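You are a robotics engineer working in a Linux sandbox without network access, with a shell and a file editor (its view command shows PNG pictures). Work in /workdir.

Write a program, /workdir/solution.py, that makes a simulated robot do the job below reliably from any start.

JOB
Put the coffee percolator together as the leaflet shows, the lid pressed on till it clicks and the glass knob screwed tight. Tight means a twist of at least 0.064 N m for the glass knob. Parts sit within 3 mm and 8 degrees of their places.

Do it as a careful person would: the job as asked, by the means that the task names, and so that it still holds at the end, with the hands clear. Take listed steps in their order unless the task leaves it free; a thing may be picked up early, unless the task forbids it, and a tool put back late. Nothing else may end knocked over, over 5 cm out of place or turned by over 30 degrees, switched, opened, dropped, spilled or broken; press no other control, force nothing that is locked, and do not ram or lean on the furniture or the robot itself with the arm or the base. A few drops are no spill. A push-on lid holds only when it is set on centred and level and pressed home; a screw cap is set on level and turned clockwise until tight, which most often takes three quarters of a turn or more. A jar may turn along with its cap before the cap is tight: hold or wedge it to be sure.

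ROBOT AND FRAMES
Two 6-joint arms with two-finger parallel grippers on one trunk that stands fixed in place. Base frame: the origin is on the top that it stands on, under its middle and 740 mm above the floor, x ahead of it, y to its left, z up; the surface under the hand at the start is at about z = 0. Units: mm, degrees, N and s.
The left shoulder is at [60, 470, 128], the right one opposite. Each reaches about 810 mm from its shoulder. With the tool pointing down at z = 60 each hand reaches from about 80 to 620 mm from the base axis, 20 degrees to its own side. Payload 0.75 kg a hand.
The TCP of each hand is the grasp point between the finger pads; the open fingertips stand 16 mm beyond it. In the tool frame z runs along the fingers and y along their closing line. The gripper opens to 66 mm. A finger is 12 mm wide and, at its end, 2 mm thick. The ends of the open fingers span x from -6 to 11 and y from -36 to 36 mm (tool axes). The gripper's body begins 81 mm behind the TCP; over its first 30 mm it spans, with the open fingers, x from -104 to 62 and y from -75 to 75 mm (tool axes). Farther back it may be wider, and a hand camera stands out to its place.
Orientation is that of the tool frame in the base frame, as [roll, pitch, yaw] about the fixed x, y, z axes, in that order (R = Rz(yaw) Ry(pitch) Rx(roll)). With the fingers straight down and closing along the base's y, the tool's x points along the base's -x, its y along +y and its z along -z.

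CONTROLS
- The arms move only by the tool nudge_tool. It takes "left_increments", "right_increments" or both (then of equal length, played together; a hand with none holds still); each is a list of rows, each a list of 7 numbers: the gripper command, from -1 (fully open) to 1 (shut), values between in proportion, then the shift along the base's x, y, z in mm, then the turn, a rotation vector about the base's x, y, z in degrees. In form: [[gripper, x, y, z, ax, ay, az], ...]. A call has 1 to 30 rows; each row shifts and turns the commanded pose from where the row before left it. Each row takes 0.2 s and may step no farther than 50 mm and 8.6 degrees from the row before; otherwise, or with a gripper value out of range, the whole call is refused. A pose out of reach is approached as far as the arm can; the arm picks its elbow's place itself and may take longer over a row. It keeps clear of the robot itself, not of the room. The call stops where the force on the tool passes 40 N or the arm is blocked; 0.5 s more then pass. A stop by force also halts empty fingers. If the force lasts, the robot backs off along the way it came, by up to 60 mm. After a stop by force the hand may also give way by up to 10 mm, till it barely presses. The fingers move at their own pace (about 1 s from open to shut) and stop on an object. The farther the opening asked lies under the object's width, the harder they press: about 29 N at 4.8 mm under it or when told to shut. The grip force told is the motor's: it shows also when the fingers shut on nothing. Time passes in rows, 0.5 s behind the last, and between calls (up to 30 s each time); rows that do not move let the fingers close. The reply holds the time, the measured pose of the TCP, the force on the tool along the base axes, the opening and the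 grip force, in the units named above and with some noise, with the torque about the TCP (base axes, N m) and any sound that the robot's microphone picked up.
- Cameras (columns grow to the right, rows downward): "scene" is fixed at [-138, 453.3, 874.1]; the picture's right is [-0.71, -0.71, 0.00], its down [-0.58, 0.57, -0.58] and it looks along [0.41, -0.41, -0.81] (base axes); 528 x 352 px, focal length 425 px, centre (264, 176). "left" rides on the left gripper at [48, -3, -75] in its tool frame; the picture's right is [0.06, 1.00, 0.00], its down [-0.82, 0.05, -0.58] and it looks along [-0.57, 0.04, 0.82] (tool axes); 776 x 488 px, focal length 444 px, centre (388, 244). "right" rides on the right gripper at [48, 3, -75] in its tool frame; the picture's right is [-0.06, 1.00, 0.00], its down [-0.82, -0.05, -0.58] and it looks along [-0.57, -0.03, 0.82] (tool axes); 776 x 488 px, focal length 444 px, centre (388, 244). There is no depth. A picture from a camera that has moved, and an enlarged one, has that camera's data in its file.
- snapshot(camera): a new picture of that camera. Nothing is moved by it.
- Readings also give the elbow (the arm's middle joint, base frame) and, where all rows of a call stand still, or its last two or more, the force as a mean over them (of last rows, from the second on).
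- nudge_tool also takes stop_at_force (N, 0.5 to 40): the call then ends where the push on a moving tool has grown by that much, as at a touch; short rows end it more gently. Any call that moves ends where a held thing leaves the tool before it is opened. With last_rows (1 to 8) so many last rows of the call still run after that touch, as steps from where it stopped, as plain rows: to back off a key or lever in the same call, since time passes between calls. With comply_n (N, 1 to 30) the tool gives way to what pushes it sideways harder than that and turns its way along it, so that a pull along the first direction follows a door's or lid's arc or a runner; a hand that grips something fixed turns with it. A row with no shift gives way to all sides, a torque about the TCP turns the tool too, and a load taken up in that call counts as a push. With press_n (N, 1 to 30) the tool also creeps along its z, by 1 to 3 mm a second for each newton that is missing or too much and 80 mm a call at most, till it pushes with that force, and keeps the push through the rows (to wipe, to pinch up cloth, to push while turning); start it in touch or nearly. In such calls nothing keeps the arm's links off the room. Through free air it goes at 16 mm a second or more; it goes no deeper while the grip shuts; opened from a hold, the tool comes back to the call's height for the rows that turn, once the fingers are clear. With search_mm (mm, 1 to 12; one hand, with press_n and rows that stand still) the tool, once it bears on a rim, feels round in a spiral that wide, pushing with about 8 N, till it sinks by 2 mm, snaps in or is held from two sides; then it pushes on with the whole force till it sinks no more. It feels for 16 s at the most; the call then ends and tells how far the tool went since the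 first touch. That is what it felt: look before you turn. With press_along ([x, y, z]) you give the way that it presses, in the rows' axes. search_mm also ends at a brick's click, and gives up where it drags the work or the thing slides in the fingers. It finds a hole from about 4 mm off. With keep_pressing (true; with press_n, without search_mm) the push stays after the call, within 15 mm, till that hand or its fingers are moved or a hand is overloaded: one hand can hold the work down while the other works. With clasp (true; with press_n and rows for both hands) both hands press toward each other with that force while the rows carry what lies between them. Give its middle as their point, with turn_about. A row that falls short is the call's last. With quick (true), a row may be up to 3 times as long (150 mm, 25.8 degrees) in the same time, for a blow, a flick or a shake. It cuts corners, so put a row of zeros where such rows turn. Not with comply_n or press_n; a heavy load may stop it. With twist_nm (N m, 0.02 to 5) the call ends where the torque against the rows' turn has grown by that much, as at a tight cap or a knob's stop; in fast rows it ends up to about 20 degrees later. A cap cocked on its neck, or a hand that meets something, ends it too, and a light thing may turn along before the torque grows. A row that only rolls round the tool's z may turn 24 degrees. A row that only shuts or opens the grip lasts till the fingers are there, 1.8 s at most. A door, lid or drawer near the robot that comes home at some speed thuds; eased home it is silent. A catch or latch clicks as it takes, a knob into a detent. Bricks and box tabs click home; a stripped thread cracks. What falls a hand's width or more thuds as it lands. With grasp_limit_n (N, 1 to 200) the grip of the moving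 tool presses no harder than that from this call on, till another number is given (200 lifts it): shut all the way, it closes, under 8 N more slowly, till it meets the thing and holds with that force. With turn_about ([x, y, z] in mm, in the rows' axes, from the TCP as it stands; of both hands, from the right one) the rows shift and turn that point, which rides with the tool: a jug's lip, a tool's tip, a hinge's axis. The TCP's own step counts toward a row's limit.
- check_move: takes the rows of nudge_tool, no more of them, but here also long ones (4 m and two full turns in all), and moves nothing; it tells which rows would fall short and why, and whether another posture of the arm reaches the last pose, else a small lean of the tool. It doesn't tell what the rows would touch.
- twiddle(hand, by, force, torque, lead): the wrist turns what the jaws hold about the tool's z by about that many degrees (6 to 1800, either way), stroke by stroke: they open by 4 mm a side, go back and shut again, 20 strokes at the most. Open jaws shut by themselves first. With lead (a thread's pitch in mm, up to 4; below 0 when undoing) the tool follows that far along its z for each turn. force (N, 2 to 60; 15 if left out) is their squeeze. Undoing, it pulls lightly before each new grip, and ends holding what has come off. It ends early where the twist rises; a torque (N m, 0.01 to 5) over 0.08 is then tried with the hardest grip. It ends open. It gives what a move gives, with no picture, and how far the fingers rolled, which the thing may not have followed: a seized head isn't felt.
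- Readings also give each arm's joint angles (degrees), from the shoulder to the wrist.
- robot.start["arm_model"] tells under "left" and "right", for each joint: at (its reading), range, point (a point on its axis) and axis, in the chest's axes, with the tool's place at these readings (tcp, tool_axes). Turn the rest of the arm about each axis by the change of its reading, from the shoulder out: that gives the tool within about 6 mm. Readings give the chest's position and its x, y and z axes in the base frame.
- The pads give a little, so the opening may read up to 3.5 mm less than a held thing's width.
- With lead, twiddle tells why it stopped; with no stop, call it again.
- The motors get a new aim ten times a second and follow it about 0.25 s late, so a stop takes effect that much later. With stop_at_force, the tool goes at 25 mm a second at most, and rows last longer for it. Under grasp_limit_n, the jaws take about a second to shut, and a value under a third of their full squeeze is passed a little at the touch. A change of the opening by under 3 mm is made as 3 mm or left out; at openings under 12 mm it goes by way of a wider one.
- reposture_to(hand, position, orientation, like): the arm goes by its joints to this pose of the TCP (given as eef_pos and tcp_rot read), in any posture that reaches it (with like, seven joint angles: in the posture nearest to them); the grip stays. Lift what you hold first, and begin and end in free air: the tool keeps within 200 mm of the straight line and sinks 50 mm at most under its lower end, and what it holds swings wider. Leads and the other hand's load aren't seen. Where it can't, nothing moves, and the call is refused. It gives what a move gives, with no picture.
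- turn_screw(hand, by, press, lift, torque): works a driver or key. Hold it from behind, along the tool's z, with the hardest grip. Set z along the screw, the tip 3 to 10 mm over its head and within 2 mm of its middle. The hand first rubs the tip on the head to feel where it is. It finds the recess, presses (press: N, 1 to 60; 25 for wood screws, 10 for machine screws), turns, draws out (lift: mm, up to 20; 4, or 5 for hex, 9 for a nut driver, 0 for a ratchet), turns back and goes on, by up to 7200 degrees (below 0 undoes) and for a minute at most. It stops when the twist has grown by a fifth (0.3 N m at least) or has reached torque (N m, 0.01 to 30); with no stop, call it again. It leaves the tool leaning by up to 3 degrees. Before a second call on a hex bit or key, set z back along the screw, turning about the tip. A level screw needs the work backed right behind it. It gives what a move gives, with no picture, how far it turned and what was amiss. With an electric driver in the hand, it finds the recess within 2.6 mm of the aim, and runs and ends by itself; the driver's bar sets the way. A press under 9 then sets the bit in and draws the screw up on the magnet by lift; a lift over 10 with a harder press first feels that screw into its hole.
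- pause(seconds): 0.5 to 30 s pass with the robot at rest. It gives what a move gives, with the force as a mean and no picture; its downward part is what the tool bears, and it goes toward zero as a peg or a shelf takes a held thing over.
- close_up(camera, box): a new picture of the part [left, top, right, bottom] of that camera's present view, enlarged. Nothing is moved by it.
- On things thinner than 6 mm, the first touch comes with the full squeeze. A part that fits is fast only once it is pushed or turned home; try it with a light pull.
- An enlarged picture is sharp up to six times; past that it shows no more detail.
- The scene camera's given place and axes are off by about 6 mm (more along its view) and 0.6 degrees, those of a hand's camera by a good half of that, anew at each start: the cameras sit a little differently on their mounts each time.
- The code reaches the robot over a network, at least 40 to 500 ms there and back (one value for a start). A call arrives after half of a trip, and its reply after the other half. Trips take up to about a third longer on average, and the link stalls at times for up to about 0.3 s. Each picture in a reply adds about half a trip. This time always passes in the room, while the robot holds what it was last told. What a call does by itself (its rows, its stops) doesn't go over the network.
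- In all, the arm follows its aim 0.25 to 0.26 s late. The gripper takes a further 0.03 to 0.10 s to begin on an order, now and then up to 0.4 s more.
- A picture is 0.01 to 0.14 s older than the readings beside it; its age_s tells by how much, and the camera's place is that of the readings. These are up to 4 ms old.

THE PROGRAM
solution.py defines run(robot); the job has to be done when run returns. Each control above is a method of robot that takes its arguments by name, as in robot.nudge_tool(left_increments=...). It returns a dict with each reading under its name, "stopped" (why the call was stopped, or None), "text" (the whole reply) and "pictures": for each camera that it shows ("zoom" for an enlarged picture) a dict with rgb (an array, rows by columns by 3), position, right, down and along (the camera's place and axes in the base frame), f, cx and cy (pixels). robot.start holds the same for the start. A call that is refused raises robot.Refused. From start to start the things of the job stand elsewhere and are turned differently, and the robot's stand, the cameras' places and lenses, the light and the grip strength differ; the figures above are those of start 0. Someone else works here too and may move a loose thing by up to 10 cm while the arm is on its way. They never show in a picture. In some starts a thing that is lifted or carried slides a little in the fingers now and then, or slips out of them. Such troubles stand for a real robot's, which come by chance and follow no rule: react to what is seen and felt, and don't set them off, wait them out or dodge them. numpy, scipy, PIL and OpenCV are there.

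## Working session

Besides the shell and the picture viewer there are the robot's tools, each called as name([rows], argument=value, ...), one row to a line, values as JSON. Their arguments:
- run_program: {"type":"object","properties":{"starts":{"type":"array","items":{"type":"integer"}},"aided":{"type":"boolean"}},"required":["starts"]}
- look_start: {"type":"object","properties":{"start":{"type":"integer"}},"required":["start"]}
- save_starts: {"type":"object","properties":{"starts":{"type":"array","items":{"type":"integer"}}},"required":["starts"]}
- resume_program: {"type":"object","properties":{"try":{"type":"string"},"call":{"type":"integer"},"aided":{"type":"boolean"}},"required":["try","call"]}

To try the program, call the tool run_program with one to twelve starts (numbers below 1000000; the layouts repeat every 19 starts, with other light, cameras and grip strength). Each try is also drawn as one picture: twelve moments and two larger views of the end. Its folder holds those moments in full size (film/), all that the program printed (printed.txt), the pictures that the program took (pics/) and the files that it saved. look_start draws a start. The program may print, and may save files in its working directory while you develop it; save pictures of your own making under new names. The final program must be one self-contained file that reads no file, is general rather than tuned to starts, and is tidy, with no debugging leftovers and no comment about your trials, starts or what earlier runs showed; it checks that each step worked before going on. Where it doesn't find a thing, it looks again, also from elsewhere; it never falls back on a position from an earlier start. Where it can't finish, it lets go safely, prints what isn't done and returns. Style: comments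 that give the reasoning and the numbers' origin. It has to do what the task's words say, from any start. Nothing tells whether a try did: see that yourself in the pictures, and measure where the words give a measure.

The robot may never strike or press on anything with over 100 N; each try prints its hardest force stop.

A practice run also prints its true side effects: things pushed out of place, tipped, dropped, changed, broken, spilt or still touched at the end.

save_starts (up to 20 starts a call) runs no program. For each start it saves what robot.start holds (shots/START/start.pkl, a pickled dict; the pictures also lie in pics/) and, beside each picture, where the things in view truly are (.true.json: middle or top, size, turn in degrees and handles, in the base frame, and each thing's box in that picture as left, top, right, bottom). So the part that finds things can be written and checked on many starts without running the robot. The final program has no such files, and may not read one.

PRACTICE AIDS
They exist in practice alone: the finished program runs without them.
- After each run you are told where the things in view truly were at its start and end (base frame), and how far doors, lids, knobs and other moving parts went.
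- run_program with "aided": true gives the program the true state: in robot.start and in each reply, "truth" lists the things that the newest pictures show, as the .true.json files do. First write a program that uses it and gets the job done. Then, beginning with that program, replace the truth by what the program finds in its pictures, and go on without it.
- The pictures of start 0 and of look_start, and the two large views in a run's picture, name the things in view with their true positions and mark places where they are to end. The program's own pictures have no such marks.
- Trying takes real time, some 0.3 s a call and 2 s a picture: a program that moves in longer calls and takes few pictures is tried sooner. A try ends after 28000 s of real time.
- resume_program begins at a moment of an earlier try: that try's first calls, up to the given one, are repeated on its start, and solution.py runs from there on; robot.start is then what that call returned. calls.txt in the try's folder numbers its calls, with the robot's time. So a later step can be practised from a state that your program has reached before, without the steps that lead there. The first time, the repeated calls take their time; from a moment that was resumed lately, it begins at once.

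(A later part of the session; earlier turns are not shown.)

```bash
cd /workdir && ls && wc -l src/* && cat w/mk.sh && cat src/a_head.py src/c_arm.py
```

```text
pics
runs
shots
solution.py
src
src_v1
src_v2
start0
w
   55 src/a_head.py
  250 src/b_vision.py
  369 src/c_arm.py
  549 src/d_job.py
  109 src/z_dev.py
 1332 total
#!/bin/bash
cd /workdir
if [ "$1" = final ]; then cat src/[a-y]_*.py > solution.py; else cat src/[a-z]_*.py > solution.py; fi
python3 -m py_compile solution.py && wc -l solution.py; rm -rf __pycache__
import re
from collections import namedtuple

import cv2
import numpy as np
from scipy.ndimage import gaussian_filter1d, maximum_filter
from scipy.optimize import least_squares
from scipy.spatial.transform import Rotation

UP = np.array([0.0, 0.0, 1.0])
LEVEL = np.array([1.0, 1.0, 0.0])


class Trouble(Exception):
    """A step has not worked."""


def unit(v):
    return np.asarray(v, float) / np.linalg.norm(v)


def turn(vector):
    """Rotation matrix of a rotation vector in degrees."""
    return cv2.Rodrigues(np.radians(np.asarray(vector, float)))[0]


def turn_of(matrix):
    """Rotation vector in degrees of a rotation matrix."""
    return np.degrees(Rotation.from_matrix(matrix).as_rotvec())


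def swing(a, b):
    """Shortest rotation vector in degrees that takes the unit vector a to b."""
    normal = np.cross(a, b)
    size = np.linalg.norm(normal)
    return normal / max(size, 1e-9) * np.degrees(np.arctan2(size, a @ b))


def angle(a, b):
    return np.linalg.norm(swing(a, b))


def flat(v):
    """Length of a vector's level part."""
    return np.hypot(v[0], v[1])


def bearing(v):
    return np.degrees(np.arctan2(v[1], v[0]))


def wrap(degrees):
    return (degrees + 180) % 360 - 180




# ---------------------------------------------------------------------------
# The arms.
# ---------------------------------------------------------------------------

JOINT_AXES = np.eye(3)[[2, 1, 1, 0, 1, 0]]
TOOL_AT_REST = np.array([[0, 0, 1.0], [0, 1, 0], [-1, 0, 0]])
# The joints' ranges, narrowed so that the elbow stays bent and clear of what stands
# behind the shoulder, and the wrist is never straight.
LOWEST = np.array([-170, -52, 35, -85, 10, -172])
HIGHEST = np.array([170, 66, 170, 85, 122, 172])
SHOULDER, WRIST = [1], [3, 4]
# The joints' usual dead bands in degrees; the first two of the wrist have next to none.
BAND = np.array([0.4, 0.6, 0.4, 0.04, 0.04, 0.3])
# Where parts are held: mid-pad, 6 mm from the fingers' ends (tool frame).
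PAD = np.array([2.5, 0, 10.5])

TRAY = 5.0  # height of the trays' floors

Shot = namedtuple("Shot", "raw joints opening")
Fix = namedtuple("Fix", "name joints point axis height weight")


def tool_axes(heading, tilt):
    """The tool pointing down with its camera looking toward the heading, then tilted that way."""
    return turn([0, 0, heading]) @ turn([0, -tilt, 0]) @ np.diag([-1.0, 1, -1])


def camera_axes(raw):
    return np.array([raw["right"], raw["down"], raw["along"]]).T


class Linkage:
    """An arm's geometry, and what lies between its readings and its true pose."""

    # Zero errors of five joints, sag of four (degrees), turn of the camera on its
    # mount (degrees) and height of the shoulder (mm): how large each may be.
    DOUBT = np.array([2, 2, 2.5, 2.5, 2.5, 1, 1, 1, 1, 0.4, 0.4, 0.4, 2])

    def __init__(self, start, side):
        model = start["arm_model"][side]
        points = np.array(model["point"])
        upper = points[3] - points[1]
        self.shoulder = points[1] + np.round(start["chest position"])
        self.upper, self.fore = np.linalg.norm(upper), np.linalg.norm(points[5] - points[3])
        self.hand = np.linalg.norm(model["tcp"] - points[5])
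        # The elbow stands off the upper arm's line by this angle.
        self.crank = 90 - model["at"][1] - np.degrees(np.arcsin(upper[2] / self.upper))
        self.ranges = (np.delete(model["range"], 2, 0) + [2, -2]).T
        self.links = np.zeros((6, 3))
        self.links[1] = turn([0, self.crank, 0]) @ UP * self.upper
        self.links[3, 0], self.links[5, 0] = self.fore, self.hand
        self.errors = np.zeros(len(self.DOUBT))
        self.origin = np.zeros(3)

    def chain(self, joints):
        """The pose that the readings give for these joints, and what a weight at the TCP asks of each."""
        place, axes, hinges = self.shoulder, np.eye(3), []
        for axis, degrees, link in zip(JOINT_AXES, joints - [0, 0, 90, 0, 0, 0], self.links):
            hinges.append((place, axes @ axis))
            axes = axes @ turn(axis * degrees)
            place = place + axes @ link
        levers = [(place - at)[0] * axis[1] - (place - at)[1] * axis[0] for at, axis in hinges]
        return place, axes @ TOOL_AT_REST, np.array(levers)

    def solve(self, place, axes):
        """The joints for a pose as the readings give it, elbow up; out of reach, it falls short."""
        wrist = place - self.hand * axes[:, 2] - self.shoulder
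        # The last 2 mm would take the elbow through the 10 degrees next to straight.
        wrist *= min(1, (self.upper + self.fore - 2) / np.linalg.norm(wrist))
        out, span = flat(wrist), np.linalg.norm(wrist)
        cosine = (self.upper ** 2 + span ** 2 - self.fore ** 2) / (2 * self.upper * span)
        lift = np.arctan2(wrist[2], out) + np.arccos(np.clip(cosine, -1, 1))
        slope = bearing([out - self.upper * np.cos(lift), wrist[2] - self.upper * np.sin(lift)])
        forearm = turn([0, 0, bearing(wrist)]) @ turn([0, -slope, 0])
        rest = Rotation.from_matrix(forearm.T @ axes @ TOOL_AT_REST.T).as_euler("XYX", degrees=True)
        shoulder = 90 - self.crank - np.degrees(lift)
        return np.array([bearing(wrist), shoulder, 90 - shoulder - slope, *rest])

    def bend(self, joints):
        """What each joint truly has beyond its reading; sag goes with the lever, per 400 mm."""
        return np.r_[0, self.errors[:5]] + np.r_[0, self.errors[5:9], 0] * self.chain(joints)[2] / 400

    def pose(self, joints):
        place, axes, _ = self.chain(joints + self.bend(joints))
        return place + self.origin + self.errors[12] * UP, axes

    def joints(self, place, axes):
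        true = self.solve(place - self.origin - self.errors[12] * UP, axes)
        return true - self.bend(true - self.bend(true))

    def room(self, place, axes):
        """Degrees left to the nearest joint limit; below 0 the pose can't be had."""
        joints = self.joints(place, axes)
        return min((joints - LOWEST).min(), (HIGHEST - joints).min())

    def outward(self, point):
        return bearing(point - self.shoulder)


class Arm:
    """Moves, grip and camera of one arm, in true coordinates as far as they are known."""

    def __init__(self, robot, side, sounds):
        self.robot, self.side, self.sounds = robot, side, sounds
        self.sign = 1 if side == "left" else -1
        self.linkage = Linkage(robot.start, side)
        self.read(robot.start)
        self.lens = robot.start["pictures"][side]
        place, axes, _ = self.linkage.chain(self.joints)
        self.mount = axes.T @ (self.lens["position"] - place), axes.T @ camera_axes(self.lens)
        self.mount_shift, self.seen = np.zeros(3), []
        self.grip, self.held = -1.0, None
        # A soft joint with friction comes to rest at its aim plus a bias, short of that by
        # a dead band.  Both are learnt move by move (degrees; one Kalman filter a joint).
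        self.aim, self.bias, self.aim_known = self.joints, np.zeros(6), True
        self.band = BAND.copy()
        self.spread = np.array([np.diag([1, (band / 3) ** 2]) for band in self.band])

    def read(self, reply):
        self.reply, self.rested = reply, False
        axes = Rotation.from_euler("xyz", reply[self.side + "_tcp_rot"], degrees=True).as_matrix()
        self.joints = self.linkage.solve(np.array(reply[self.side + "_eef_pos"]), axes)
        self.opening = reply[self.side + "_gripper_width"]
        self.sounds += re.findall("snap|click|pop|crack", "".join(re.findall("heard.*", reply["text"])))

    @property
    def axes(self):
        return self.linkage.pose(self.joints)[1]

    def where(self, point=PAD):
        """Where a point of the tool frame is."""
        place, axes = self.linkage.pose(self.joints)
        return place + axes @ point

    # -- moving

    def send(self, rows, **options):
        rows = [[float(self.grip), *map(float, row)] for row in rows]
        self.read(self.robot.nudge_tool(**{self.side + "_increments": rows}, **options))
        return self.reply["stopped"]

    def forget_aim(self):
        """After a stop or a press the robot's aim is somewhere near where the arm is."""
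        self.aim, self.aim_known = self.joints - self.bias, False

    def follow(self, path, idle=(), **options):
        """Go through the joint positions, leading each joint by its dead band.

        Idle joints are aimed at the middle of theirs, where they stick best."""
        start = before = self.joints
        lead = np.clip(self.aim + self.bias - start, -self.band, self.band)
        lead[list(idle)] = 0
        place, axes, _ = self.linkage.chain(self.aim)
        rows = []
        for joints in np.clip(path, *self.linkage.ranges):
            lead = np.clip(lead + 30 * (joints - before), -self.band, self.band)
            before, self.aim = joints, joints - self.bias + lead
            new_place, new_axes, _ = self.linkage.chain(self.aim)
            row = np.r_[new_place - place, turn_of(new_axes @ axes.T)]
            pieces = 1 + int(max(np.linalg.norm(row[:3]) / 49, np.linalg.norm(row[3:]) / 8.5))
            rows += [row / pieces] * pieces
            place, axes = new_place, new_axes
        for first in range(0, len(rows), 30):
            if self.send(rows[first:first + 30], **options):
                self.forget_aim()
                raise Trouble(f"the {self.side} arm was stopped: {self.reply['stopped']}")
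        if self.aim_known and np.abs(self.joints - before).max() < 8:
            self.learn(self.joints - start, lead / self.band)
        else:
            # After a touch, or a miss that no friction explains, the arm shows where its aim is.
            self.aim, self.aim_known = self.joints - self.bias + lead, True

    def learn(self, moved, leads):
        far = np.abs(moved).max()
        for j, lead in enumerate(leads):
            if lead == 0 and abs(moved[j]) > 0.2:
                lead = np.sign(moved[j])  # An idle joint that slid has stopped at its band's edge.
            # The bias is mostly sag, which changes as the arm travels.
            self.spread[j] += np.diag([(0.01 * far) ** 2 + 0.03 ** 2, (0.003 * far * self.band[j]) ** 2])
            surprise = self.joints[j] - self.aim[j] - self.bias[j] + lead * self.band[j]
            # Only a joint that slid, or one that stuck although it was led, tells anything.
            if (abs(moved[j]) > 0.05 or abs(surprise) > 0.25 if j in WRIST else
                    abs(lead) > 0.99 and (moved[j] * lead > 0.12 or surprise * lead < 0)):
                row = np.array([1, -lead])
                # Each move ends some 0.17 degrees off by chance; that is averaged, not chased.
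                gain = self.spread[j] @ row / (row @ self.spread[j] @ row + 0.17 ** 2)
                self.bias[j] = np.clip(self.bias[j] + gain[0] * surprise, -7, 7)
                self.band[j] = np.clip(self.band[j] + gain[1] * surprise, BAND[j] / 2, BAND[j] * 2)
                self.spread[j] -= np.outer(gain, row @ self.spread[j])

    def go(self, goal, axes=None, point=PAD, pace=25.0, **options):
        """Bring a point of the tool to the goal, at up to "pace" mm a row.

        The way is an arc about the shoulder.  The tool turns the way round that the wrist allows:
        about its own axis, or about the vertical if it holds something, which so stays upright."""
        axes = self.axes if axes is None else axes
        ends, leans, laden = [], [], self.held is not None
        for place, frame in ((self.where(point), self.axes), (goal, axes)):
            heading, outward = bearing(frame[:, 1]) - 90, self.linkage.outward(place)
            roll = self.linkage.joints(place - frame @ point, frame)[5]
            aside = wrap(heading - outward + roll) - roll
            ends.append([flat(place - self.linkage.shoulder), outward, place[2], aside])
            leans.append(turn([0, 0, -outward - aside * laden]) @ frame @ turn([0, 0, aside * (not laden)]))

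        def pose_at(share):
            out, outward, height, aside = np.add(ends[0], share * np.subtract(ends[1], ends[0]))
            lean = turn(share * turn_of(leans[1] @ leans[0].T)) @ leans[0]
            frame = turn([0, 0, outward + aside * laden]) @ lean @ turn([0, 0, -aside * (not laden)])
            place = self.linkage.shoulder * LEVEL + turn([0, 0, outward]) @ [out, 0, height]
            frame = self.leaning(place, frame, point, elbow=27)
            return place - frame @ point, frame

        # Rows are eased in and out, which makes the middle ones half as long again.
        poses = [pose_at(share) for share in np.linspace(0, 1, 9)]
        rows = 1 + int(12 * max(max(np.linalg.norm(a[0] - b[0]) / pace,
                                    np.linalg.norm(turn_of(a[1] @ b[1].T)) / 6)
                                for a, b in zip(poses, poses[1:])))
        legs = 1 + rows // 30
        shares = np.linspace(0, 1, rows // legs + 2)[1:]
        for leg in range(legs):
            self.follow([self.linkage.joints(*pose_at((leg + s * s * (3 - 2 * s)) / legs)) for s in shares],
                        **options)

    def leaning(self, goal, axes, point=PAD, elbow=LOWEST[2]):
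        """These axes, leant away from the shoulder by as little as brings the goal within reach."""
        hinge = turn([0, 0, self.linkage.outward(goal)]) @ [0, -1, 0]
        for degrees in range(36):
            leant = turn(degrees * hinge) @ axes
            joints = self.linkage.joints(goal - leant @ point, leant)
            if joints[2] >= elbow and joints[4] <= HIGHEST[4]:
                break
        return leant

    def rise(self, height, **options):
        """Go straight up by that much, or as far toward it as the arm reaches."""
        place, axes = self.linkage.pose(self.joints)
        while height > 0 and self.linkage.room(place + height * UP, axes) < -3:
            height -= 5
        if height > 0:
            self.go(self.where() + height * UP, **options)

    def edge(self, goal, point, joints, rows=1, **options):
        """Bring a point of the tool to the goal by these joints alone, the others left stuck."""
        def place(change):
            tried = self.joints.copy()
            tried[joints] += change
            tcp, axes = self.linkage.pose(tried)
            return tcp + axes @ point

        # Two joints can only set it level-wise.
        counts = LEVEL if len(joints) == 2 else 1
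        change = np.zeros(6)
        change[joints] = least_squares(lambda c: (place(c) - goal) * counts, np.zeros(len(joints))).x
        self.follow([self.joints + change * (k + 1) / rows for k in range(rows)],
                    set(range(6)) - set(joints), **options)

    def settle(self, goal, axes, point=PAD, within=0.8, height_within=1.5):
        """Creep up on a pose.  The wrist has far less friction, so it does the last millimetres."""
        for _ in range(6):
            miss = goal - self.where(point)
            if flat(miss) > 3.5 or abs(miss[2]) > 12 or np.linalg.norm(turn_of(axes @ self.axes.T)) > 1.5:
                self.go(goal, axes, point, pace=10)
            elif abs(miss[2]) > height_within:
                self.edge(goal, point, SHOULDER + WRIST, 2)
            elif flat(miss) > within:
                self.edge(goal, point, WRIST)
            else:
                break

    def press(self, force, roll=0.0):
        """Push down, rolling the tool clockwise; returns the twist that is read against that.

        The tool gives way sideways: soft joints would else turn the push into a shove."""
        count = max(2, int(roll / 6)) if roll else 7
        row = [0, 0, 0, *self.linkage.chain(self.joints)[1][:, 2] * roll / count]
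        self.send([row] * count, press_n=force, press_along=[0, 0, -1], comply_n=2,
                  **({"twist_nm": 0.3} if roll else {}))
        self.forget_aim()
        return self.reply[self.side + "_torque"][2]

    def open(self, width):
        self.grip, self.held = max(1 - width / 33, -1), None
        self.send([[0] * 6])

    def shut(self):
        self.grip = 1
        self.send([[0] * 6])

    # -- looking

    def camera(self, joints):
        """The camera's true place and axes; its mount turns about the pads, which fix its place."""
        place, axes = self.linkage.pose(joints)
        twist = turn(self.linkage.errors[9:12])
        return place + axes @ (PAD + twist @ (self.mount[0] + self.mount_shift - PAD)), axes @ twist @ self.mount[1]

    def shoot(self, centre=None, radius=None):
        """A new picture, enlarged to a ball about the centre if one is given."""
        size = np.array([776, 488])
        if not self.rested:
            # The joints creep on for a moment after a move.
            self.read(self.robot.pause(seconds=0.6))
            self.rested = True
        if centre is None:
            raw = self.robot.snapshot(camera=self.side)["pictures"][self.side]
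        else:
            whole = Picture(self.lens, *self.camera(self.joints))
            half = size / 2 * np.clip(radius * whole.scale(centre) / (size[1] / 2), 1 / 6, 1)
            middle = np.clip(whole.project(centre), half, size - half)
            box = [float(v) for v in (*(middle - half), *(middle + half))]
            raw = self.robot.close_up(camera=self.side, box=box)["pictures"]["zoom"]
        return Shot(raw, self.joints, self.opening)

    def view(self, shot):
        picture = Picture(shot.raw, *self.camera(shot.joints))
        self.mask(picture, shot.joints, shot.opening)
        return picture

    def mask(self, picture, joints, opening):
        place, axes = self.linkage.pose(joints)
        for corners in on_fingers(FINGER, opening) + on_fingers(FINGER_MOUNT, opening):
            picture.hide(place + corners @ axes.T)

    def look(self, centre=None, radius=None):
        return self.view(self.shoot(centre, radius))

    def find_fingers(self, shots):
        """Correct the camera's place on its mount, which is some mm off, by where the fingers show."""
        found = sorted((finger_shift(Picture(shot.raw, *self.mount), shot.opening) for shot in shots),
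                       key=lambda result: -result[1])
        self.mount_shift = -np.median([shift for shift, _ in found[:3]], axis=0)

    def remember(self, name, shot, sighting):
        """Keep a sighting of a part at rest, in the camera's own frame, to calibrate on."""
        place, axes = self.camera(shot.joints)
        ring_height = SHAPES[name][0].z
        self.seen.append(Fix(name, shot.joints, axes.T @ (sighting.foot + ring_height * sighting.axis - place),
                             axes.T @ sighting.axis, ring_height + (0 if name == "pot" else TRAY),
                             sighting.match * sighting.seen ** 2))

    def calibrate(self):
        """Find the linkage's errors: a part stands upright, at a known height, and in one place."""
        def misses(errors, fixes):
            self.linkage.errors = errors
            rows = []
            for fix in fixes:
                place, axes = self.camera(fix.joints)
                rows.append([*(place + axes @ fix.point - fix.height * UP), *np.degrees(axes @ fix.axis)[:2] / 0.6])
            rows, names = np.array(rows), np.array([fix.name for fix in fixes])
            weights = np.array([fix.weight for fix in fixes])
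            for name in set(names):
                rows[names == name, :2] -= np.average(rows[names == name, :2], 0, weights[names == name])
            return rows * weights[:, None]

        def solve(fixes):
            return least_squares(lambda e: np.r_[misses(e, fixes).ravel(), e / self.linkage.DOUBT],
                                 self.linkage.errors, loss="soft_l1", max_nfev=30).x

        # The worst sighting is left out while it misses by over 4 mm: a mistake, or a thing moved.
        fixes = list(self.seen)
        while True:
            if len(fixes) < 3:
                raise Trouble(f"the {self.side} camera sees too few parts")
            sizes = np.linalg.norm(misses(solve(fixes), fixes), axis=1)
            if sizes.max() < 4:
                return sizes
            del fixes[sizes.argmax()]
```

```bash
cd /workdir && sed -n 1,420p src/d_job.py
```

```text
# ---------------------------------------------------------------------------
# The job.
# ---------------------------------------------------------------------------

RIM = 135.0  # height of the pot
TIP = 140.0  # height of the stem's tip once it stands in the pot

# radius, height: the part's size.  hold, width: how high over its foot it is gripped,
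# and how wide it is there.  tilt: the tool's, leaning away from the shoulder for reach
# with the camera on the upper side, from where it looks down on the part.
# entry: the height of its foot at which it meets what it goes on or into.
# release: the height at which it is let go; the fingers fit 30 mm into the pot, and
# what is threaded on the stem slides the rest.  seat: the height at which it ends.
Part = namedtuple("Part", "radius height hold width tilt entry release seat")
PARTS = {
    "stem": Part(25, 135, 116, 8, -20, 10, 5.5, 5),
    "spring": Part(7.5, 16, 10, 15, None, TIP, 102, 55),
    "basket": Part(44, 42, 33, 14, None, TIP, 78, 71),
    "filter": Part(38.5, 16, 11, 22, -24, 112, 101, 74),
    "spreader": Part(47, 19, 15.3, 18, None, TIP, 112, 109.5),
    "lid": Part(58, 32, 25, 36, -16, RIM, 129, 127.5),
    "knob": Part(18, 32, 18.5, 32, 0, 159, 157, 153.3),
}
PITCH = 3.0  # of the knob's thread
WOUND = 160  # the camera's turn from looking outward at which the wrist can roll furthest clockwise
LARGE = ["pot", "lid", "spreader", "basket", "filter"]
RADIUS = {"pot": 55, **{name: part.radius for name, part in PARTS.items()}}

# Survey poses of the left arm (mirrored for the right): x, y, how far the camera is turned
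# from looking outward, tilt.  They cover its half of the table and work every wrist joint.
SURVEY = [(115, 235, 75, -12), (230, 260, 55, -15), (240, 200, 160, -20), (210, 320, -50, -15),
          (170, 100, -5, -10), (270, 100, -20, -10)]
# Views of the pot's mouth: degrees off the vertical toward the shoulder, distance, the tool's
# tilt, and the camera's turns to choose from.  The second is from above, the last from afar.
SIDEWAYS, ABOVE, AFAR = (35, 210, 0, [-15, 15]), (12, 180, -33, [-165, 165]), (55, 300, 18, [0])

# The outside of the gripper's body, as the task gives it, and of the wrist behind it.
BODY = np.array([[x, y, z] for x in (-104, -50, 0, 62) for y in (-75, 0, 75) for z in (-81, -111)]
                + [[x, y, -200] for x in (-45, 45) for y in (-45, 45)])


def ring(centre, radius, axis=UP):
    u, v = across(axis, np.array([1.0, 0, 0]))
    around = np.linspace(0, 2 * np.pi, 24, endpoint=False)[:, None]
    return centre + radius * (np.cos(around) * u + np.sin(around) * v)


def pad_for(name):
    """The knob has to sit on the axis that the wrist rolls about."""
    return PAD * [name != "knob", 1, 1]


def opening_for(name):
    return PARTS[name].width + (14 if name == "spring" else 26)


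def good(sighting, match=0.6):
    return sighting.match >= match and sighting.seen >= 0.15


def upright(name, sighting):
    """The sighting stood on end about its main circle, which is what is measured best."""
    return sighting._replace(foot=sighting.foot + SHAPES[name][0].z * (sighting.axis - UP), axis=UP)


class Job:
    def __init__(self, robot):
        self.robot = robot
        self.sounds = []
        self.arms = [Arm(robot, side, self.sounds) for side in ("left", "right")]
        self.lying = {}          # where the parts stand that are not in yet
        self.pot = None          # the middle of the pot's foot
        self.tip = np.zeros(3)   # the stem's tip off the pot's axis
        self.on_pot = set()      # the parts that have been put in or on
        self.drag = [0.1]        # the twists read while the knob turned
        self.tight = False

    def other(self, arm):
        return self.arms[arm is self.arms[0]]

    # -- finding things

    def take_station(self, arm, station):
        x, y, aside, tilt = station
        place = np.array([x, y * arm.sign, 240.0])
        arm.go(place, tool_axes(arm.linkage.outward(place) + aside * arm.sign, tilt), pace=35)

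    def tour(self, arm):
        shots = []
        for station in SURVEY:
            self.take_station(arm, station)
            shots.append(arm.shoot())
        return shots

    @staticmethod
    def sweep(arm, picture, name, heights, count, lean, middle=None):
        """Search one picture about the middle: at first that of the arm's half, or for the pot the table's."""
        if middle is None:
            middle = np.array([240.0, 0 if name == "pot" else 240 * arm.sign, 0])
        return search(picture, name, middle * LEVEL, 200, heights, count, lean)

    def learn_arm(self, arm, shots):
        """Calibrate the arm on the large parts; until then they seem up to 25 mm and 6 degrees off."""
        arm.find_fingers(shots)
        for shot in shots:
            picture, kept = arm.view(shot), {}
            found = [(name, sighting) for name in LARGE
                     for sighting in self.sweep(arm, picture, name, range(-20, 31, 10), 2, 5)]
            for name, sighting in sorted(found, key=lambda pair: -pair[1].match):
                # One thing in the picture is one part: the one that it matches best.
                ray = unit(sighting.foot + SHAPES[name][0].z * sighting.axis - picture.position)
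                if good(sighting, 0.72) and name not in kept and all(angle(ray, r) > 6 for r in kept.values()):
                    kept[name] = ray
                    arm.remember(name, shot, sighting)
        arm.calibrate()
        pots = self.votes("pot", [(arm, shots)], range(-15, 16, 10), 3)
        if not pots:
            raise Trouble("the pot is not to be seen")
        # It is at the pot that the arm has to be most exact.
        for view in (ABOVE, SIDEWAYS, AFAR):
            self.watch(arm, pots[0].foot * LEVEL + RIM * UP, view)
            shots.append(arm.shoot(pots[0].foot * LEVEL + RIM * UP, 85))
            for sighting in search(arm.view(shots[-1]), "pot", pots[0].foot * LEVEL, 30, range(-15, 16, 6), 2, 3)[:1]:
                if good(sighting):
                    arm.remember("pot", shots[-1], sighting)
        arm.calibrate()
        self.take_station(arm, SURVEY[0])
        return self.votes("pot", [(arm, shots[-3:])], [0])[0].foot

    def votes(self, name, tours, heights, lean=0.5, middle=None):
        """The places where a part shows, the one that most pictures agree on first."""
        taken = {key: s.foot for key, s in self.lying.items() if key not in self.on_pot}
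        taken = {"pot": self.pot, **taken} if heights == [TRAY] else {}
        found = [upright(name, s) for arm, shots in tours for shot in shots
                 for s in self.sweep(arm, arm.view(shot), name, heights, 2 if name in LARGE else 5, lean, middle)]
        found = [s for s in found if good(s, 0.5) and min(heights) - 7 < s.foot[2] < max(heights) + 7
                 and all(key == name or flat(s.foot - foot) > RADIUS[key] for key, foot in taken.items())]
        places = []
        while found:
            groups = [[t for t in found if flat(t.foot - s.foot) < 8] for s in found]
            group = max(groups, key=lambda members: sum(t.match ** 3 for t in members))
            places.append(Sighting(np.median([t.foot for t in group], axis=0), UP,
                                   sum(t.match ** 3 for t in group), len(group)))
            found = [s for s in found if flat(s.foot - places[-1].foot) > 15]
        return places

    def survey(self):
        self.take_station(self.arms[1], SURVEY[0])
        tours, pots = [], []
        for arm in self.arms:
            shots = self.tour(arm)
            tours.append((arm, list(shots)))
            pots.append(self.learn_arm(arm, shots))
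        # Both arms are to mean the same place by the same numbers, at least near the pot.
        self.pot = (pots[0] + pots[1]) / 2 * LEVEL
        for arm, pot in zip(self.arms, pots):
            arm.linkage.origin += (self.pot - pot) * LEVEL
        for name in sorted(PARTS, key=lambda key: -RADIUS[key]):
            places = self.votes(name, tours, [TRAY])
            if places:
                self.lying[name] = places[0]

    def outside(self):
        """The shape that the pot shows from above, and the height of that shape's foot."""
        return ("lid", PARTS["lid"].seat) if "lid" in self.on_pot else ("pot", 0.0)

    def refind(self, arm, name):
        """Something is not where it was: look over the arm's half of the table again."""
        shots = [arm.shoot()] + self.tour(arm)
        self.watch(arm, self.pot + RIM * UP, AFAR)
        tours = [(arm, shots + [arm.shoot()])]
        self.take_station(arm, SURVEY[0])
        shape, height = self.outside()
        pots = self.votes(shape, tours, [height], middle=self.pot)
        if pots:
            self.pot = pots[0].foot * LEVEL
        if name == "pot":
            return bool(pots)
        places = self.votes(name, tours, [TRAY], middle=self.lying[name].foot if name in self.lying else None)
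        if places:
            self.lying[name] = places[0]
        return bool(places)

    # -- choosing poses

    def clearance(self, arm, place, axes, opening, but=None):
        """The least gap between the hand at this pose and what stands about, in mm."""
        fingers = np.concatenate(on_fingers(FINGER[:5], opening))
        points = place + np.r_[BODY, fingers] @ axes.T
        # Each as an upright cylinder: the arm's base, the camera's pole, the parts.
        things = [(arm.linkage.shoulder, 75, 190), (arm.linkage.shoulder, 115, 25), (np.zeros(3), 45, 400)]
        things += [(thing.foot, RADIUS[name], thing.foot[2] + PARTS[name].height)
                   for name, thing in self.lying.items() if name != but and name not in self.on_pot]
        # Handle and spout reach 101 mm from the pot's axis, whichever way they point.
        things += [(self.pot, 101, RIM), (self.pot, 58, 160)]
        gaps = [np.maximum(np.hypot(*(points - centre)[:, :2].T) - radius, points[:, 2] - top).min()
                for centre, radius, top in things]
        # The leaflet stands at least 70 mm behind the parts and leans back by one in two.
        return min(*gaps, (self.front + 70 + 0.5 * points[:, 2] - points[:, 0]).min())

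    def worth(self, arm, axes, places, point, opening, but):
        """How well the tool, so turned, reaches all the places and keeps clear; below -500 not at all."""
        tcps = [place - axes @ point for place in places]
        room = min(arm.linkage.room(tcp, axes) for tcp in tcps)
        gap = min(self.clearance(arm, tcp, axes, opening, but) for tcp in tcps)
        return (min(gap, 30) + 0.5 * min(room, 12) + (room < 0) * (10 * room - 1000)
                - 0.05 * abs(arm.linkage.joints(tcps[0], axes)[3]))

    @staticmethod
    def watch(arm, target, view):
        slant, distance, tilt, asides = view
        outward = arm.linkage.outward(target)
        eye = target + turn([0, 0, outward]) @ turn([0, -slant, 0]) @ UP * distance
        axes = tool_axes(outward + min(asides, key=lambda aside: abs(aside + arm.joints[5])), tilt)
        goal = eye + axes @ (PAD - arm.mount[0])
        arm.go(goal, arm.leaning(goal, axes))

    # -- single steps

    def sight(self, arm, name, guess, reach, rise=2.0, lean=0.5, match=0.55):
        """Measure a part in an enlarged picture; None if it is not within reach of the guess."""
        part = PARTS[name]
        picture = arm.look(guess.foot + part.height / 2 * guess.axis,
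                           max(part.radius, 0.35 * part.height) + reach + 4)
        if name == "spring":
            rise, lean = 0.1, 0.1
        found = [fit(picture, SHAPES[name], guess.foot, guess.axis, min(4.0, 0.3 * part.radius), lean, rise)]
        found += search(picture, name, guess.foot, reach, [0], 2, lean, guess.axis)
        best = max(found, key=lambda s: s.match * min(s.seen, 0.3))
        return best if good(best, match) else None

    def sight_pot(self, arm):
        """Look at the pot from above and bring its place and that of the stem's tip up to date.

        Returns the middle of its foot as this camera has it from there."""
        shape, height = self.outside()
        for radius, half in ((68, 10), (200, 130), (68, 10), (200, 130), (68, 10)):
            if half == 10:
                self.watch(arm, self.pot + (RIM + height / 5) * UP, ABOVE)
            picture = arm.look(self.pot + RIM * UP, radius)
            found = search(picture, shape, self.pot + height * UP, half, [-3, 3], 2, 1.0)
            if found and good(found[0], 0.55):
                foot = upright(shape, found[0]).foot - height * UP
                self.pot = foot * LEVEL
                if half == 10:
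                    tip = self.sight_tip(picture, foot + TIP * UP, 8)
                    if tip is not None and "knob" not in self.on_pot:
                        self.tip = (tip - foot) * LEVEL
                    self.note("pot", foot, "tip", None if tip is None else tip - foot)
                    return foot
            elif half > 10:
                self.refind(arm, "pot")
        raise Trouble("the pot is not to be seen")

    def measure(self, arm, name, thing, reach):
        """Measure a part that is about to be taken."""
        thing = self.sight(arm, name, thing, reach, 3.0, 5.0 if name == "knob" else 0.7)
        if thing is None:
            raise Trouble(f"the {name} is not where it was")
        return thing

    def grasp(self, arm, name, thing, axes):
        """Come down on a part in two stages, measuring it at each, and shut the fingers on it."""
        part, pad = PARTS[name], pad_for(name)
        above = thing.foot + part.hold * thing.axis + (part.height - part.hold + 25) * UP
        arm.go(above, arm.leaning(above, axes, pad), pad, pace=12)
        thing = self.measure(arm, name, thing, 6)
        arm.open(opening_for(name))
        arm.go(thing.foot + part.hold * thing.axis, axes, pad, pace=12)
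        arm.settle(thing.foot + part.hold * thing.axis, axes, pad, 1.5)
        thing = self.measure(arm, name, thing, 4)
        arm.settle(thing.foot + part.hold * thing.axis, axes, pad, 0.9, 0.9)
        place, axes = arm.linkage.pose(arm.joints)
        arm.shut()
        # The pads give, so the opening reads up to 3.5 mm under the part's width.
        if not part.width - 4.5 < arm.opening < part.width + 1.5:
            raise Trouble(f"the grip on the {name} is {arm.opening} mm wide")
        arm.held = (axes.T @ (thing.foot - place)) * [1, 0, 1], axes.T @ thing.axis
        return thing

    def pick(self, arm, name, tried):
        """Take a part off the table, with the hand turned otherwise than in the tries before."""
        part, thing, pad = PARTS[name], self.lying[name], pad_for(name)
        high = max(160 - part.hold, 65) * UP
        eye = arm.mount[0] + arm.mount_shift - PAD
        tilt = -bearing([-eye[2], eye[0]]) if part.tilt is None else part.tilt

        def hover_over(thing):
            grip = thing.foot + part.hold * thing.axis
            options = [turn(swing(UP, thing.axis)) @ tool_axes(arm.linkage.outward(grip) + aside, tilt)
                       for aside in range(-165, 166, 15)]
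            worths = [self.worth(arm, axes, [grip, grip + high], pad, opening_for(name), name)
                      - 15 * any(abs(axes[:, 1] @ old[:, 1]) > 0.8 for old in tried)
                      + 5 * (axes[:, 1] @ arm.axes[:, 1] > 0.99) for axes in options]
            if max(worths) < -500:
                raise Trouble(f"the {name} is out of reach")
            self.note("heading", np.argmax(worths) * 15 - 165, max(worths))
            arm.go(grip + high, options[np.argmax(worths)], pad)
            return options[np.argmax(worths)]

        arm.open(66)
        hover_over(thing)
        # Only from here can it be told how the part leans.
        thing = self.lying[name] = self.measure(arm, name, thing, 15)
        axes = hover_over(thing)
        self.lying[name] = self.grasp(arm, name, thing, axes)
        tried.append(axes)
        arm.rise(high[2])
        self.check_hold(arm, name)

    @staticmethod
    def holding(arm):
        foot, axis = arm.held
        return Sighting(arm.where(foot), arm.axes @ axis, 0, 0)

    def check_hold(self, arm, name):
        seen = (self.sight(arm, name, self.holding(arm), 5, 2.0, 2.0, 0.5)
                or self.sight(arm, name, self.holding(arm), 12, 8.0, 12.0, 0.4))
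        if seen is None:
            raise Trouble(f"the {name} is not seen in the hand")
        place, axes = arm.linkage.pose(arm.joints)
        arm.held = axes.T @ (seen.foot - place), axes.T @ seen.axis

    def note(self, *what):
        pass

    def sight_tip(self, picture, guess, reach):
        found = [fit(picture, SHAPES["tip"], place, UP, 1.2, 0.1, 0.1)
                 for place in candidates(picture, SHAPES["tip"], guess, UP, reach, [0], 3)]
        found = [s for s in found if good(s, 0.5)]
        return max(found, key=lambda s: s.match * s.seen).foot if found else None

    def locate(self, arm, name, line):
        """The foot of the line that the held part has to go down, as its own camera has it."""
        held = self.holding(arm)
        if name in ("stem", "knob"):
            under, height = ("pot", 0) if name == "stem" else ("lid", PARTS["lid"].seat)
            picture = arm.look(line + RIM * UP, 70)
            for edge in SHAPES[name]:
                picture.hide(ring(held.foot + edge.z * held.axis, edge.r + 1.5, held.axis))
            seen = fit(picture, SHAPES[under], line + height * UP, UP, 6, 0.3, 3)
            if good(seen):
                return upright(under, seen).foot - height * UP
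        else:
            aside = self.tip * (name == "lid")
            picture = arm.look(line + aside + TIP * UP, 16)
            tip = self.sight_tip(picture, line + aside + TIP * UP, 7)
            if tip is not None:
                return tip - aside - TIP * UP
        raise Trouble(f"the place for the {name} is not where it was")

    def carry(self, arm, name, goal):
        """Bring the held part over the goal, upright; returns the tool's axes for that."""
        foot, axis = arm.held
        # Stand the part upright, then choose how to turn it about the vertical.
        level = turn(swing(arm.axes @ axis, UP)) @ arm.axes
        options = [turn([0, 0, arm.linkage.outward(goal) + aside - bearing(level[:, 1]) + 90]) @ level
                   for aside in ([WOUND] if name == "knob" else [-165, 165])]
        axes = min(options, key=lambda a: abs(arm.linkage.joints(goal - a @ foot, a)[5] - arm.joints[5]))
        here = arm.where(foot) * LEVEL + goal[2] * UP
        back = turn([0, 0, arm.linkage.outward(here) - arm.linkage.outward(goal)])
        arm.go(here, arm.leaning(here, back @ axes, foot), foot)
        arm.go(goal, arm.leaning(goal, axes, foot), foot)
        return axes

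    def hover(self, arm, name, line, axes, height, within):
        """Hold the part upright at this height on the line, which is measured anew."""
        for _ in range(4):
            axes = turn(swing(axes @ arm.held[1], UP)) @ axes
            goal = line + height * UP
            arm.settle(goal, arm.leaning(goal, axes, arm.held[0]), arm.held[0], within, 2)
            # Deep in the pot the stem's foot can't be told from the ring that it goes into.
            if height > 100:
                self.check_hold(arm, name)
            line = self.locate(arm, name, line)
            self.note(name, "line", line, arm.where(arm.held[0]) - line - height * UP)
            if flat(arm.where(arm.held[0]) - line) < within + 1 and angle(self.holding(arm).axis, UP) < 1.5:
                break
        return line, axes

    def put(self, arm, name):
        part = PARTS[name]
        threaded = name not in ("stem", "lid", "knob")
        line = self.pot + self.tip * threaded
        over = max(part.entry, TIP) + 12
        axes = self.carry(arm, name, line + (over + 8) * UP)
        line, axes = self.hover(arm, name, line, axes, over, 2)
        depth = max(part.entry - 9, part.release)
        for _ in range(5):
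            line, axes = self.hover(arm, name, line, axes, part.entry + 6, 0.8)
            arm.edge(line + depth * UP, arm.held[0], SHOULDER + WRIST, 6)
            self.note(name, "entered", arm.where(arm.held[0]) - line - depth * UP, arm.reply[arm.side + "_wrist_force"])
            # A part that has caught on an edge stays high, or is pushed back in the fingers.
            if name != "stem":
                self.check_hold(arm, name)
            if name == "knob":
                line = self.locate(arm, name, line)
            miss = arm.where(arm.held[0]) - line - depth * UP
            self.note(name, "miss", miss)
            if miss[2] < 4 and (name != "knob" or flat(miss) < 0.9):
                break
        else:
            raise Trouble(f"the {name} doesn't go in")
        if threaded:
            # The stem has 3 mm of play in its well, and goes with the part: leave it in the middle.
            goal = line - self.tip + part.release * UP
            arm.go(goal, axes, arm.held[0], pace=5, stop_at_force=18)
            self.note(name, "down", arm.where(arm.held[0]) - goal, arm.reply[arm.side + "_wrist_force"])
            arm.settle(goal, axes, arm.held[0], 1.0, 3)
        self.on_pot.add(name)
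        self.fasten(arm, name, arm.where(arm.held[0])[2] - line[2])

    def clicked(self):
        """The lid snaps as it goes home, and pops if it comes off again."""
        return [sound for sound in ["pop"] + self.sounds if sound != "crack"][-1] != "pop"

    def fasten(self, arm, name, height):
        """Press the lid home or screw the knob down from this height, and let go of the part."""
```

```bash
cd /workdir && sed -n 420,560p src/d_job.py; cat src/z_dev.py
```

```text
        """Press the lid home or screw the knob down from this height, and let go of the part."""
        if name in ("lid", "knob"):
            # A lid takes up to about 25 N; no more is used than it needs.
            for force in (10, 16, 22, 30):
                if not self.clicked():
                    arm.press(force)
                    self.note("pressed", force, arm.where(arm.held[0]), arm.reply[arm.side + "_wrist_force"])
            if name == "knob":
                self.tight = self.screw(arm, (height - PARTS[name].seat) / PITCH * 360)
            # Without this the hand would fall by the joints' give as it opens.
            arm.press(1)
        arm.open(PARTS[name].width + 9)
        arm.rise(max(175 - arm.where()[2], 35), pace=12)
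        arm.open(66)

    def screw(self, arm, left):
        """One stroke of the wrist toward the thread's end, so many degrees off; True if it is met.

        Pressing wedges the pot on the table, so that it takes over 0.3 N m to turn it along."""
        force = 12 if left > 20 else 20
        foot, axis = arm.held
        # A knob that has shifted in the fingers is only started, and then gripped anew.
        end = 165 if flat(foot + PARTS["knob"].hold * axis) < 1.5 and flat(axis) < 0.05 else arm.joints[5] + 60
        arm.press(force)
        left = max(left, 0)
        while left > -25 and arm.joints[5] < min(end, 165) - 4:
            before = arm.joints[5]
            twist = arm.press(force, min(30 if left > 70 else 5, end - before))
            left -= max(arm.joints[5] - before, 3)
            self.note("rolled", round(left), twist, arm.reply[arm.side + "_torque"], arm.where(foot))
            # The wrist's own friction scatters by 0.05 N m, so 0.064 is sure only well above that.
            if twist > np.median(self.drag) + 0.19:
                return True
            self.drag.append(twist)
        return False

    def inspect(self, arm, name):
        """Look from above whether the part is seated and fast; a loose lid or knob is worked on."""
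        part = PARTS[name]
        seat = self.sight_pot(arm) + part.seat * UP
        seen = self.sight(arm, name, Sighting(seat, UP, 0, 0), 5, 5.0, 2.0, 0.45)
        self.note(name, "seated", seen and (seen.foot - seat, angle(seen.axis, UP), seen.match), self.sounds, self.tight)
        if seen is None or angle(seen.axis, UP) > 6 or seen.foot[2] - seat[2] > (6 if name == "knob" else 4):
            self.on_pot.discard(name)
            raise Trouble(f"the {name} is not in its seat")
        high = seen.foot[2] - seat[2]
        if name not in ("lid", "knob") or self.clicked() and (name == "lid" or self.tight and high < 0.7):
            return True
        arm.open(66)
        self.grasp(arm, name, upright(name, seen), tool_axes(arm.linkage.outward(seat) + WOUND, part.tilt))
        self.fasten(arm, name, part.seat + high)
        return False

    # -- when something goes wrong

    def set_down(self, arm, name, axes):
        """Put the held part back as it stood; the tool was so turned when it took it."""
        (foot, axis), thing = arm.held, self.lying[name]
        axes = turn(swing(axes @ axis, thing.axis)) @ axes
        above = thing.foot * LEVEL + max(arm.where(foot)[2], 70) * UP
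        arm.go(above, arm.leaning(above, axes, foot), foot)
        arm.go(thing.foot + 15 * UP, axes, foot, pace=15)
        arm.settle(thing.foot + 15 * UP, axes, foot, 2, 3)
        arm.edge(thing.foot, foot, SHOULDER + WRIST, 6)
        arm.open(opening_for(name))
        arm.rise(200 - arm.where()[2], pace=15)

    def get_clear(self, arm, name):
        """Draw the hand straight up; an empty one is opened."""
        if arm.held is not None and arm.opening < PARTS[name].width - 4.5:
            # Lost over the pot, the part may well have slid down into its place.
            if flat(arm.where(arm.held[0]) - self.pot) < 20:
                self.on_pot.add(name)
            arm.held = None
        if arm.held is None or name in self.on_pot:
            arm.open(max(arm.opening, PARTS[name].width + 9))
        arm.rise(200 - arm.where()[2] if arm.held is None else 175 - arm.where(arm.held[0])[2], pace=12)

    def recover(self, arm, name):
        """Get clear, and look anew for whatever may have moved."""
        self.get_clear(arm, name)
        if arm.held is not None:
            # What is held blinds the hand's camera, so it makes way for the other one.
            foot, place = arm.held[0], np.array([220.0, 260 * arm.sign, 175])
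            back = turn([0, 0, arm.linkage.outward(place) - arm.linkage.outward(arm.where(foot))])
            arm.go(place, back @ arm.axes, foot)
            self.sight_pot(self.other(arm))
            self.take_station(self.other(arm), SURVEY[0])
            return
        arm.open(66)
        if name not in self.on_pot and not (self.refind(arm, name) or self.refind(self.other(arm), name)):
            raise Trouble(f"the {name} is not to be found")

    def step(self, name):
        """Fit one part, in up to ten goes."""
        tried, arm, failures = [], self.arms[0], 0
        if name not in self.lying:
            self.recover(arm, name)
        for _ in range(10):
            try:
                if name not in self.on_pot:
                    if arm.held is None:
                        arm, failures = self.arms[int(self.lying[name].foot[1] < self.pot[1])], 0
                        self.pick(arm, name, tried)
                    self.put(arm, name)
                if self.inspect(arm, name):
                    self.take_station(arm, SURVEY[0])
                    return
            except Trouble as trouble:
                print(f"Trying again, since {trouble}.")
                failures += 1
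                self.recover(arm, name)
                if arm.held is not None and failures > 1:
                    self.set_down(arm, name, tried[-1])
        raise Trouble(f"the {name} could not be fitted")

    def run(self):
        self.survey()
        self.front = max(thing.foot[0] for thing in self.lying.values())
        for name in PARTS:
            self.step(name)


def run(robot):
    try:
        Job(robot).run()
    except Trouble as trouble:
        print("Not done:", trouble)
    else:
        print("Done.")


# ---- development layer
import time, pickle, traceback
np.set_printoptions(precision=2, suppress=True, linewidth=170)
DEV = dict(n=0, log=open("log.txt", "w"), tiles=[], truth={}, robot=None, recs=[])
def dlog(*a):
    print(*a, file=DEV["log"]); DEV["log"].flush()
Job.note = lambda self, *a: dlog("   ", *a)
_fit = fit
def fit(picture, edges, *a, **k):
    s = _fit(picture, edges, *a, **k)
    if hasattr(picture, "fits"): picture.fits.append((edges, s))
    return s
def flush():
    for n, pic, tag in DEV["tiles"]:
        d = pic.rgb.astype("u1").copy()
        cs, _ = cv2.findContours(pic.free, cv2.RETR_LIST, cv2.CHAIN_APPROX_SIMPLE); cv2.drawContours(d, cs, -1, (255, 0, 255), 1)
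        best = {}
        for e, s in pic.fits:
            if id(e) not in best or s.match * min(s.seen, .3) > best[id(e)][1].match * min(best[id(e)][1].seen, .3): best[id(e)] = (e, s)
        txt = tag
        for e, s in best.values():
            txt += " %.2f/%.2f" % (s.match, s.seen)
            for p in pic.project(outline(e, s.foot, s.axis, pic.position)[0]):
                if abs(p).max() < 5000: cv2.circle(d, (int((p[0] - .5) * 16), int((p[1] - .5) * 16)), 22, (255, 0, 0), -1, cv2.LINE_AA, 4)
        cv2.putText(d, "%d %s" % (n, txt), (5, 22), 0, .7, (0, 255, 0), 2)
        cv2.imwrite("d%03d.jpg" % n, d[..., ::-1], [1, 85]); dlog("      pic", n, txt)
    DEV["tiles"] = []
_look = Arm.look
def look(self, *a, **k):
    flush(); shot = self.shoot(*a, **k); pic = self.view(shot); pic.fits = []; DEV["n"] += 1
    DEV["tiles"].append((DEV["n"], pic, self.side[0] + " " + DEV.get("tag", "")))
    DEV["recs"].append(dict(n=DEV["n"], tag=DEV.get("tag", ""), side=self.side, call=DEV["robot"].calls, pos=pic.position, axes=pic.axes, f=pic.f, c=pic.centre,
                            pose=self.linkage.pose(shot.joints), w=shot.opening, fits=pic.fits, held=self.held))
    return pic
Arm.look = look
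def plain(x):
    if isinstance(x, tuple) and hasattr(x, "_fields"): return ("__nt", type(x).__name__, [plain(v) for v in x])
    if isinstance(x, (list, tuple)): return type(x)(plain(v) for v in x)
    if isinstance(x, dict): return {k: plain(v) for k, v in x.items() if k != "pictures"} if "rgb" not in x else dict(x, rgb=x["rgb"].shape)
    if isinstance(x, (Arm, Linkage, Job)): return ("__ob", type(x).__name__, {k: plain(v) for k, v in x.__dict__.items() if k != "robot"})
    return x
def unplain(x, robot):
    if isinstance(x, tuple) and len(x) == 3 and isinstance(x[0], str) and x[0] == "__nt": return globals()[x[1]](*[unplain(v, robot) for v in x[2]])
    if isinstance(x, tuple) and len(x) == 3 and isinstance(x[0], str) and x[0] == "__ob":
        o = object.__new__(globals()[x[1]]); o.__dict__.update({k: unplain(v, robot) for k, v in x[2].items()}); o.robot = robot; return o
    if isinstance(x, (list, tuple)): return type(x)(unplain(v, robot) for v in x)
    if isinstance(x, dict): return {k: unplain(v, robot) for k, v in x.items()} if "rgb" not in x else dict(x, rgb=np.zeros(x["rgb"], "u1"))
    return x
def dump(job, nm, a):
    if nm != "survey": pickle.dump(plain(job), open("s%04d_%s_%s.pkl" % (DEV["robot"].calls, nm, "".join(x for x in a if isinstance(x, str))), "wb"))
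def wrap_step(cls, nm):
    f = getattr(cls, nm)
    def g(self, *a, **k):
        flush(); dump(self, nm, a); names = [x for x in a if isinstance(x, str)]; old = DEV.get("tag", ""); DEV["tag"] = nm + " " + " ".join(names)
        dlog("==", DEV["tag"], "call", DEV["robot"].calls, "t", self.arms[0].reply["clock"], self.arms[1].reply["clock"], "cpu %.0f" % time.process_time())
        try: return f(self, *a, **k)
        except Trouble as t:
            flush(); dlog("!! ", DEV["tag"], t); raise
        finally: flush(); DEV["tag"] = old
    setattr(cls, nm, g)
for nm in ("survey", "pick", "put", "inspect", "fasten", "refind", "recover", "set_down"):
    if hasattr(Job, nm): wrap_step(Job, nm)
_cal = Arm.calibrate
def calibrate(self):
    m = _cal(self); dlog("cal", self.side, len(self.seen), len(m), "".join(f.name[0] for f in self.seen), np.round(m, 1), self.linkage.errors, self.mount_shift); return m
Arm.calibrate = calibrate
_votes = Job.votes
def votes(self, name, *a, **k):
    v = _votes(self, name, *a, **k); dlog("votes", name, [(np.round(s.foot).tolist(), round(float(s.match), 2), s.seen) for s in v[:3]]); return v
Job.votes = votes
_sight = Job.sight
def sight(self, arm, name, guess, *a, **k):
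    s = _sight(self, arm, name, guess, *a, **k)
    dlog("    sight", name, s and (s.foot, s.foot - guess.foot, np.degrees(s.axis[:2]), round(float(s.match), 2)), "pad", arm.where(), "w", arm.opening); return s
Job.sight = sight
_edge = Arm.edge
def edge(self, goal, point, joints, *a, **k):
    q = self.joints; m0 = goal - self.where(point); _edge(self, goal, point, joints, *a, **k)
    dlog("        edge", joints, m0, "->", goal - self.where(point), "dq", self.joints - q)
Arm.edge = edge
class Proxy:
    def __init__(s, r): s.r = r; s.start = r.start; s.Refused = r.Refused; s.calls = 0; s.last = r.start
    def __getattr__(s, k):
        def f(**kw):
            s.calls += 1; r = getattr(s.r, k)(**kw)
            if "left_eef_pos" in r: s.last = r
            extra = [l for l in r["text"].split("\n") if not l.startswith(("left_", "right_", "clock", "chest", "stops so far", "right joints allow", "left joints allow")) and k not in ("snapshot", "close_up") and l.strip()]
            if extra or r.get("stopped"): dlog("  >>", s.calls, k, r.get("stopped"), " | ".join(extra)[:300])
            return r
        return f
_run = run
def run(robot):
    DEV["robot"] = Proxy(robot)
    try:
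        if "RESUME" in globals():
            import base64; DEV["robot"].calls = RESUME[0]
            job = unplain(pickle.loads(base64.b64decode(RESUME[1])), DEV["robot"])
            for a in job.arms:
                a.sounds = job.sounds
                if not hasattr(a.linkage, "ranges"): a.linkage.ranges = np.array([[-173, -102, 4, -173, -103, -173], [173, 68, 176, 173, 124, 173.]])
            resumed(job)
        else: _run(DEV["robot"])
    except Exception: dlog(traceback.format_exc()); print("CRASH", traceback.format_exc()[-150:])
    finally:
        flush(); dlog("end cpu %.0f" % time.process_time())
        for r in DEV["recs"]: r["fits"] = [([tuple(x) for x in e], tuple(s)) for e, s in r["fits"]]
        pickle.dump(DEV["recs"], open("recs.pkl", "wb"))
```

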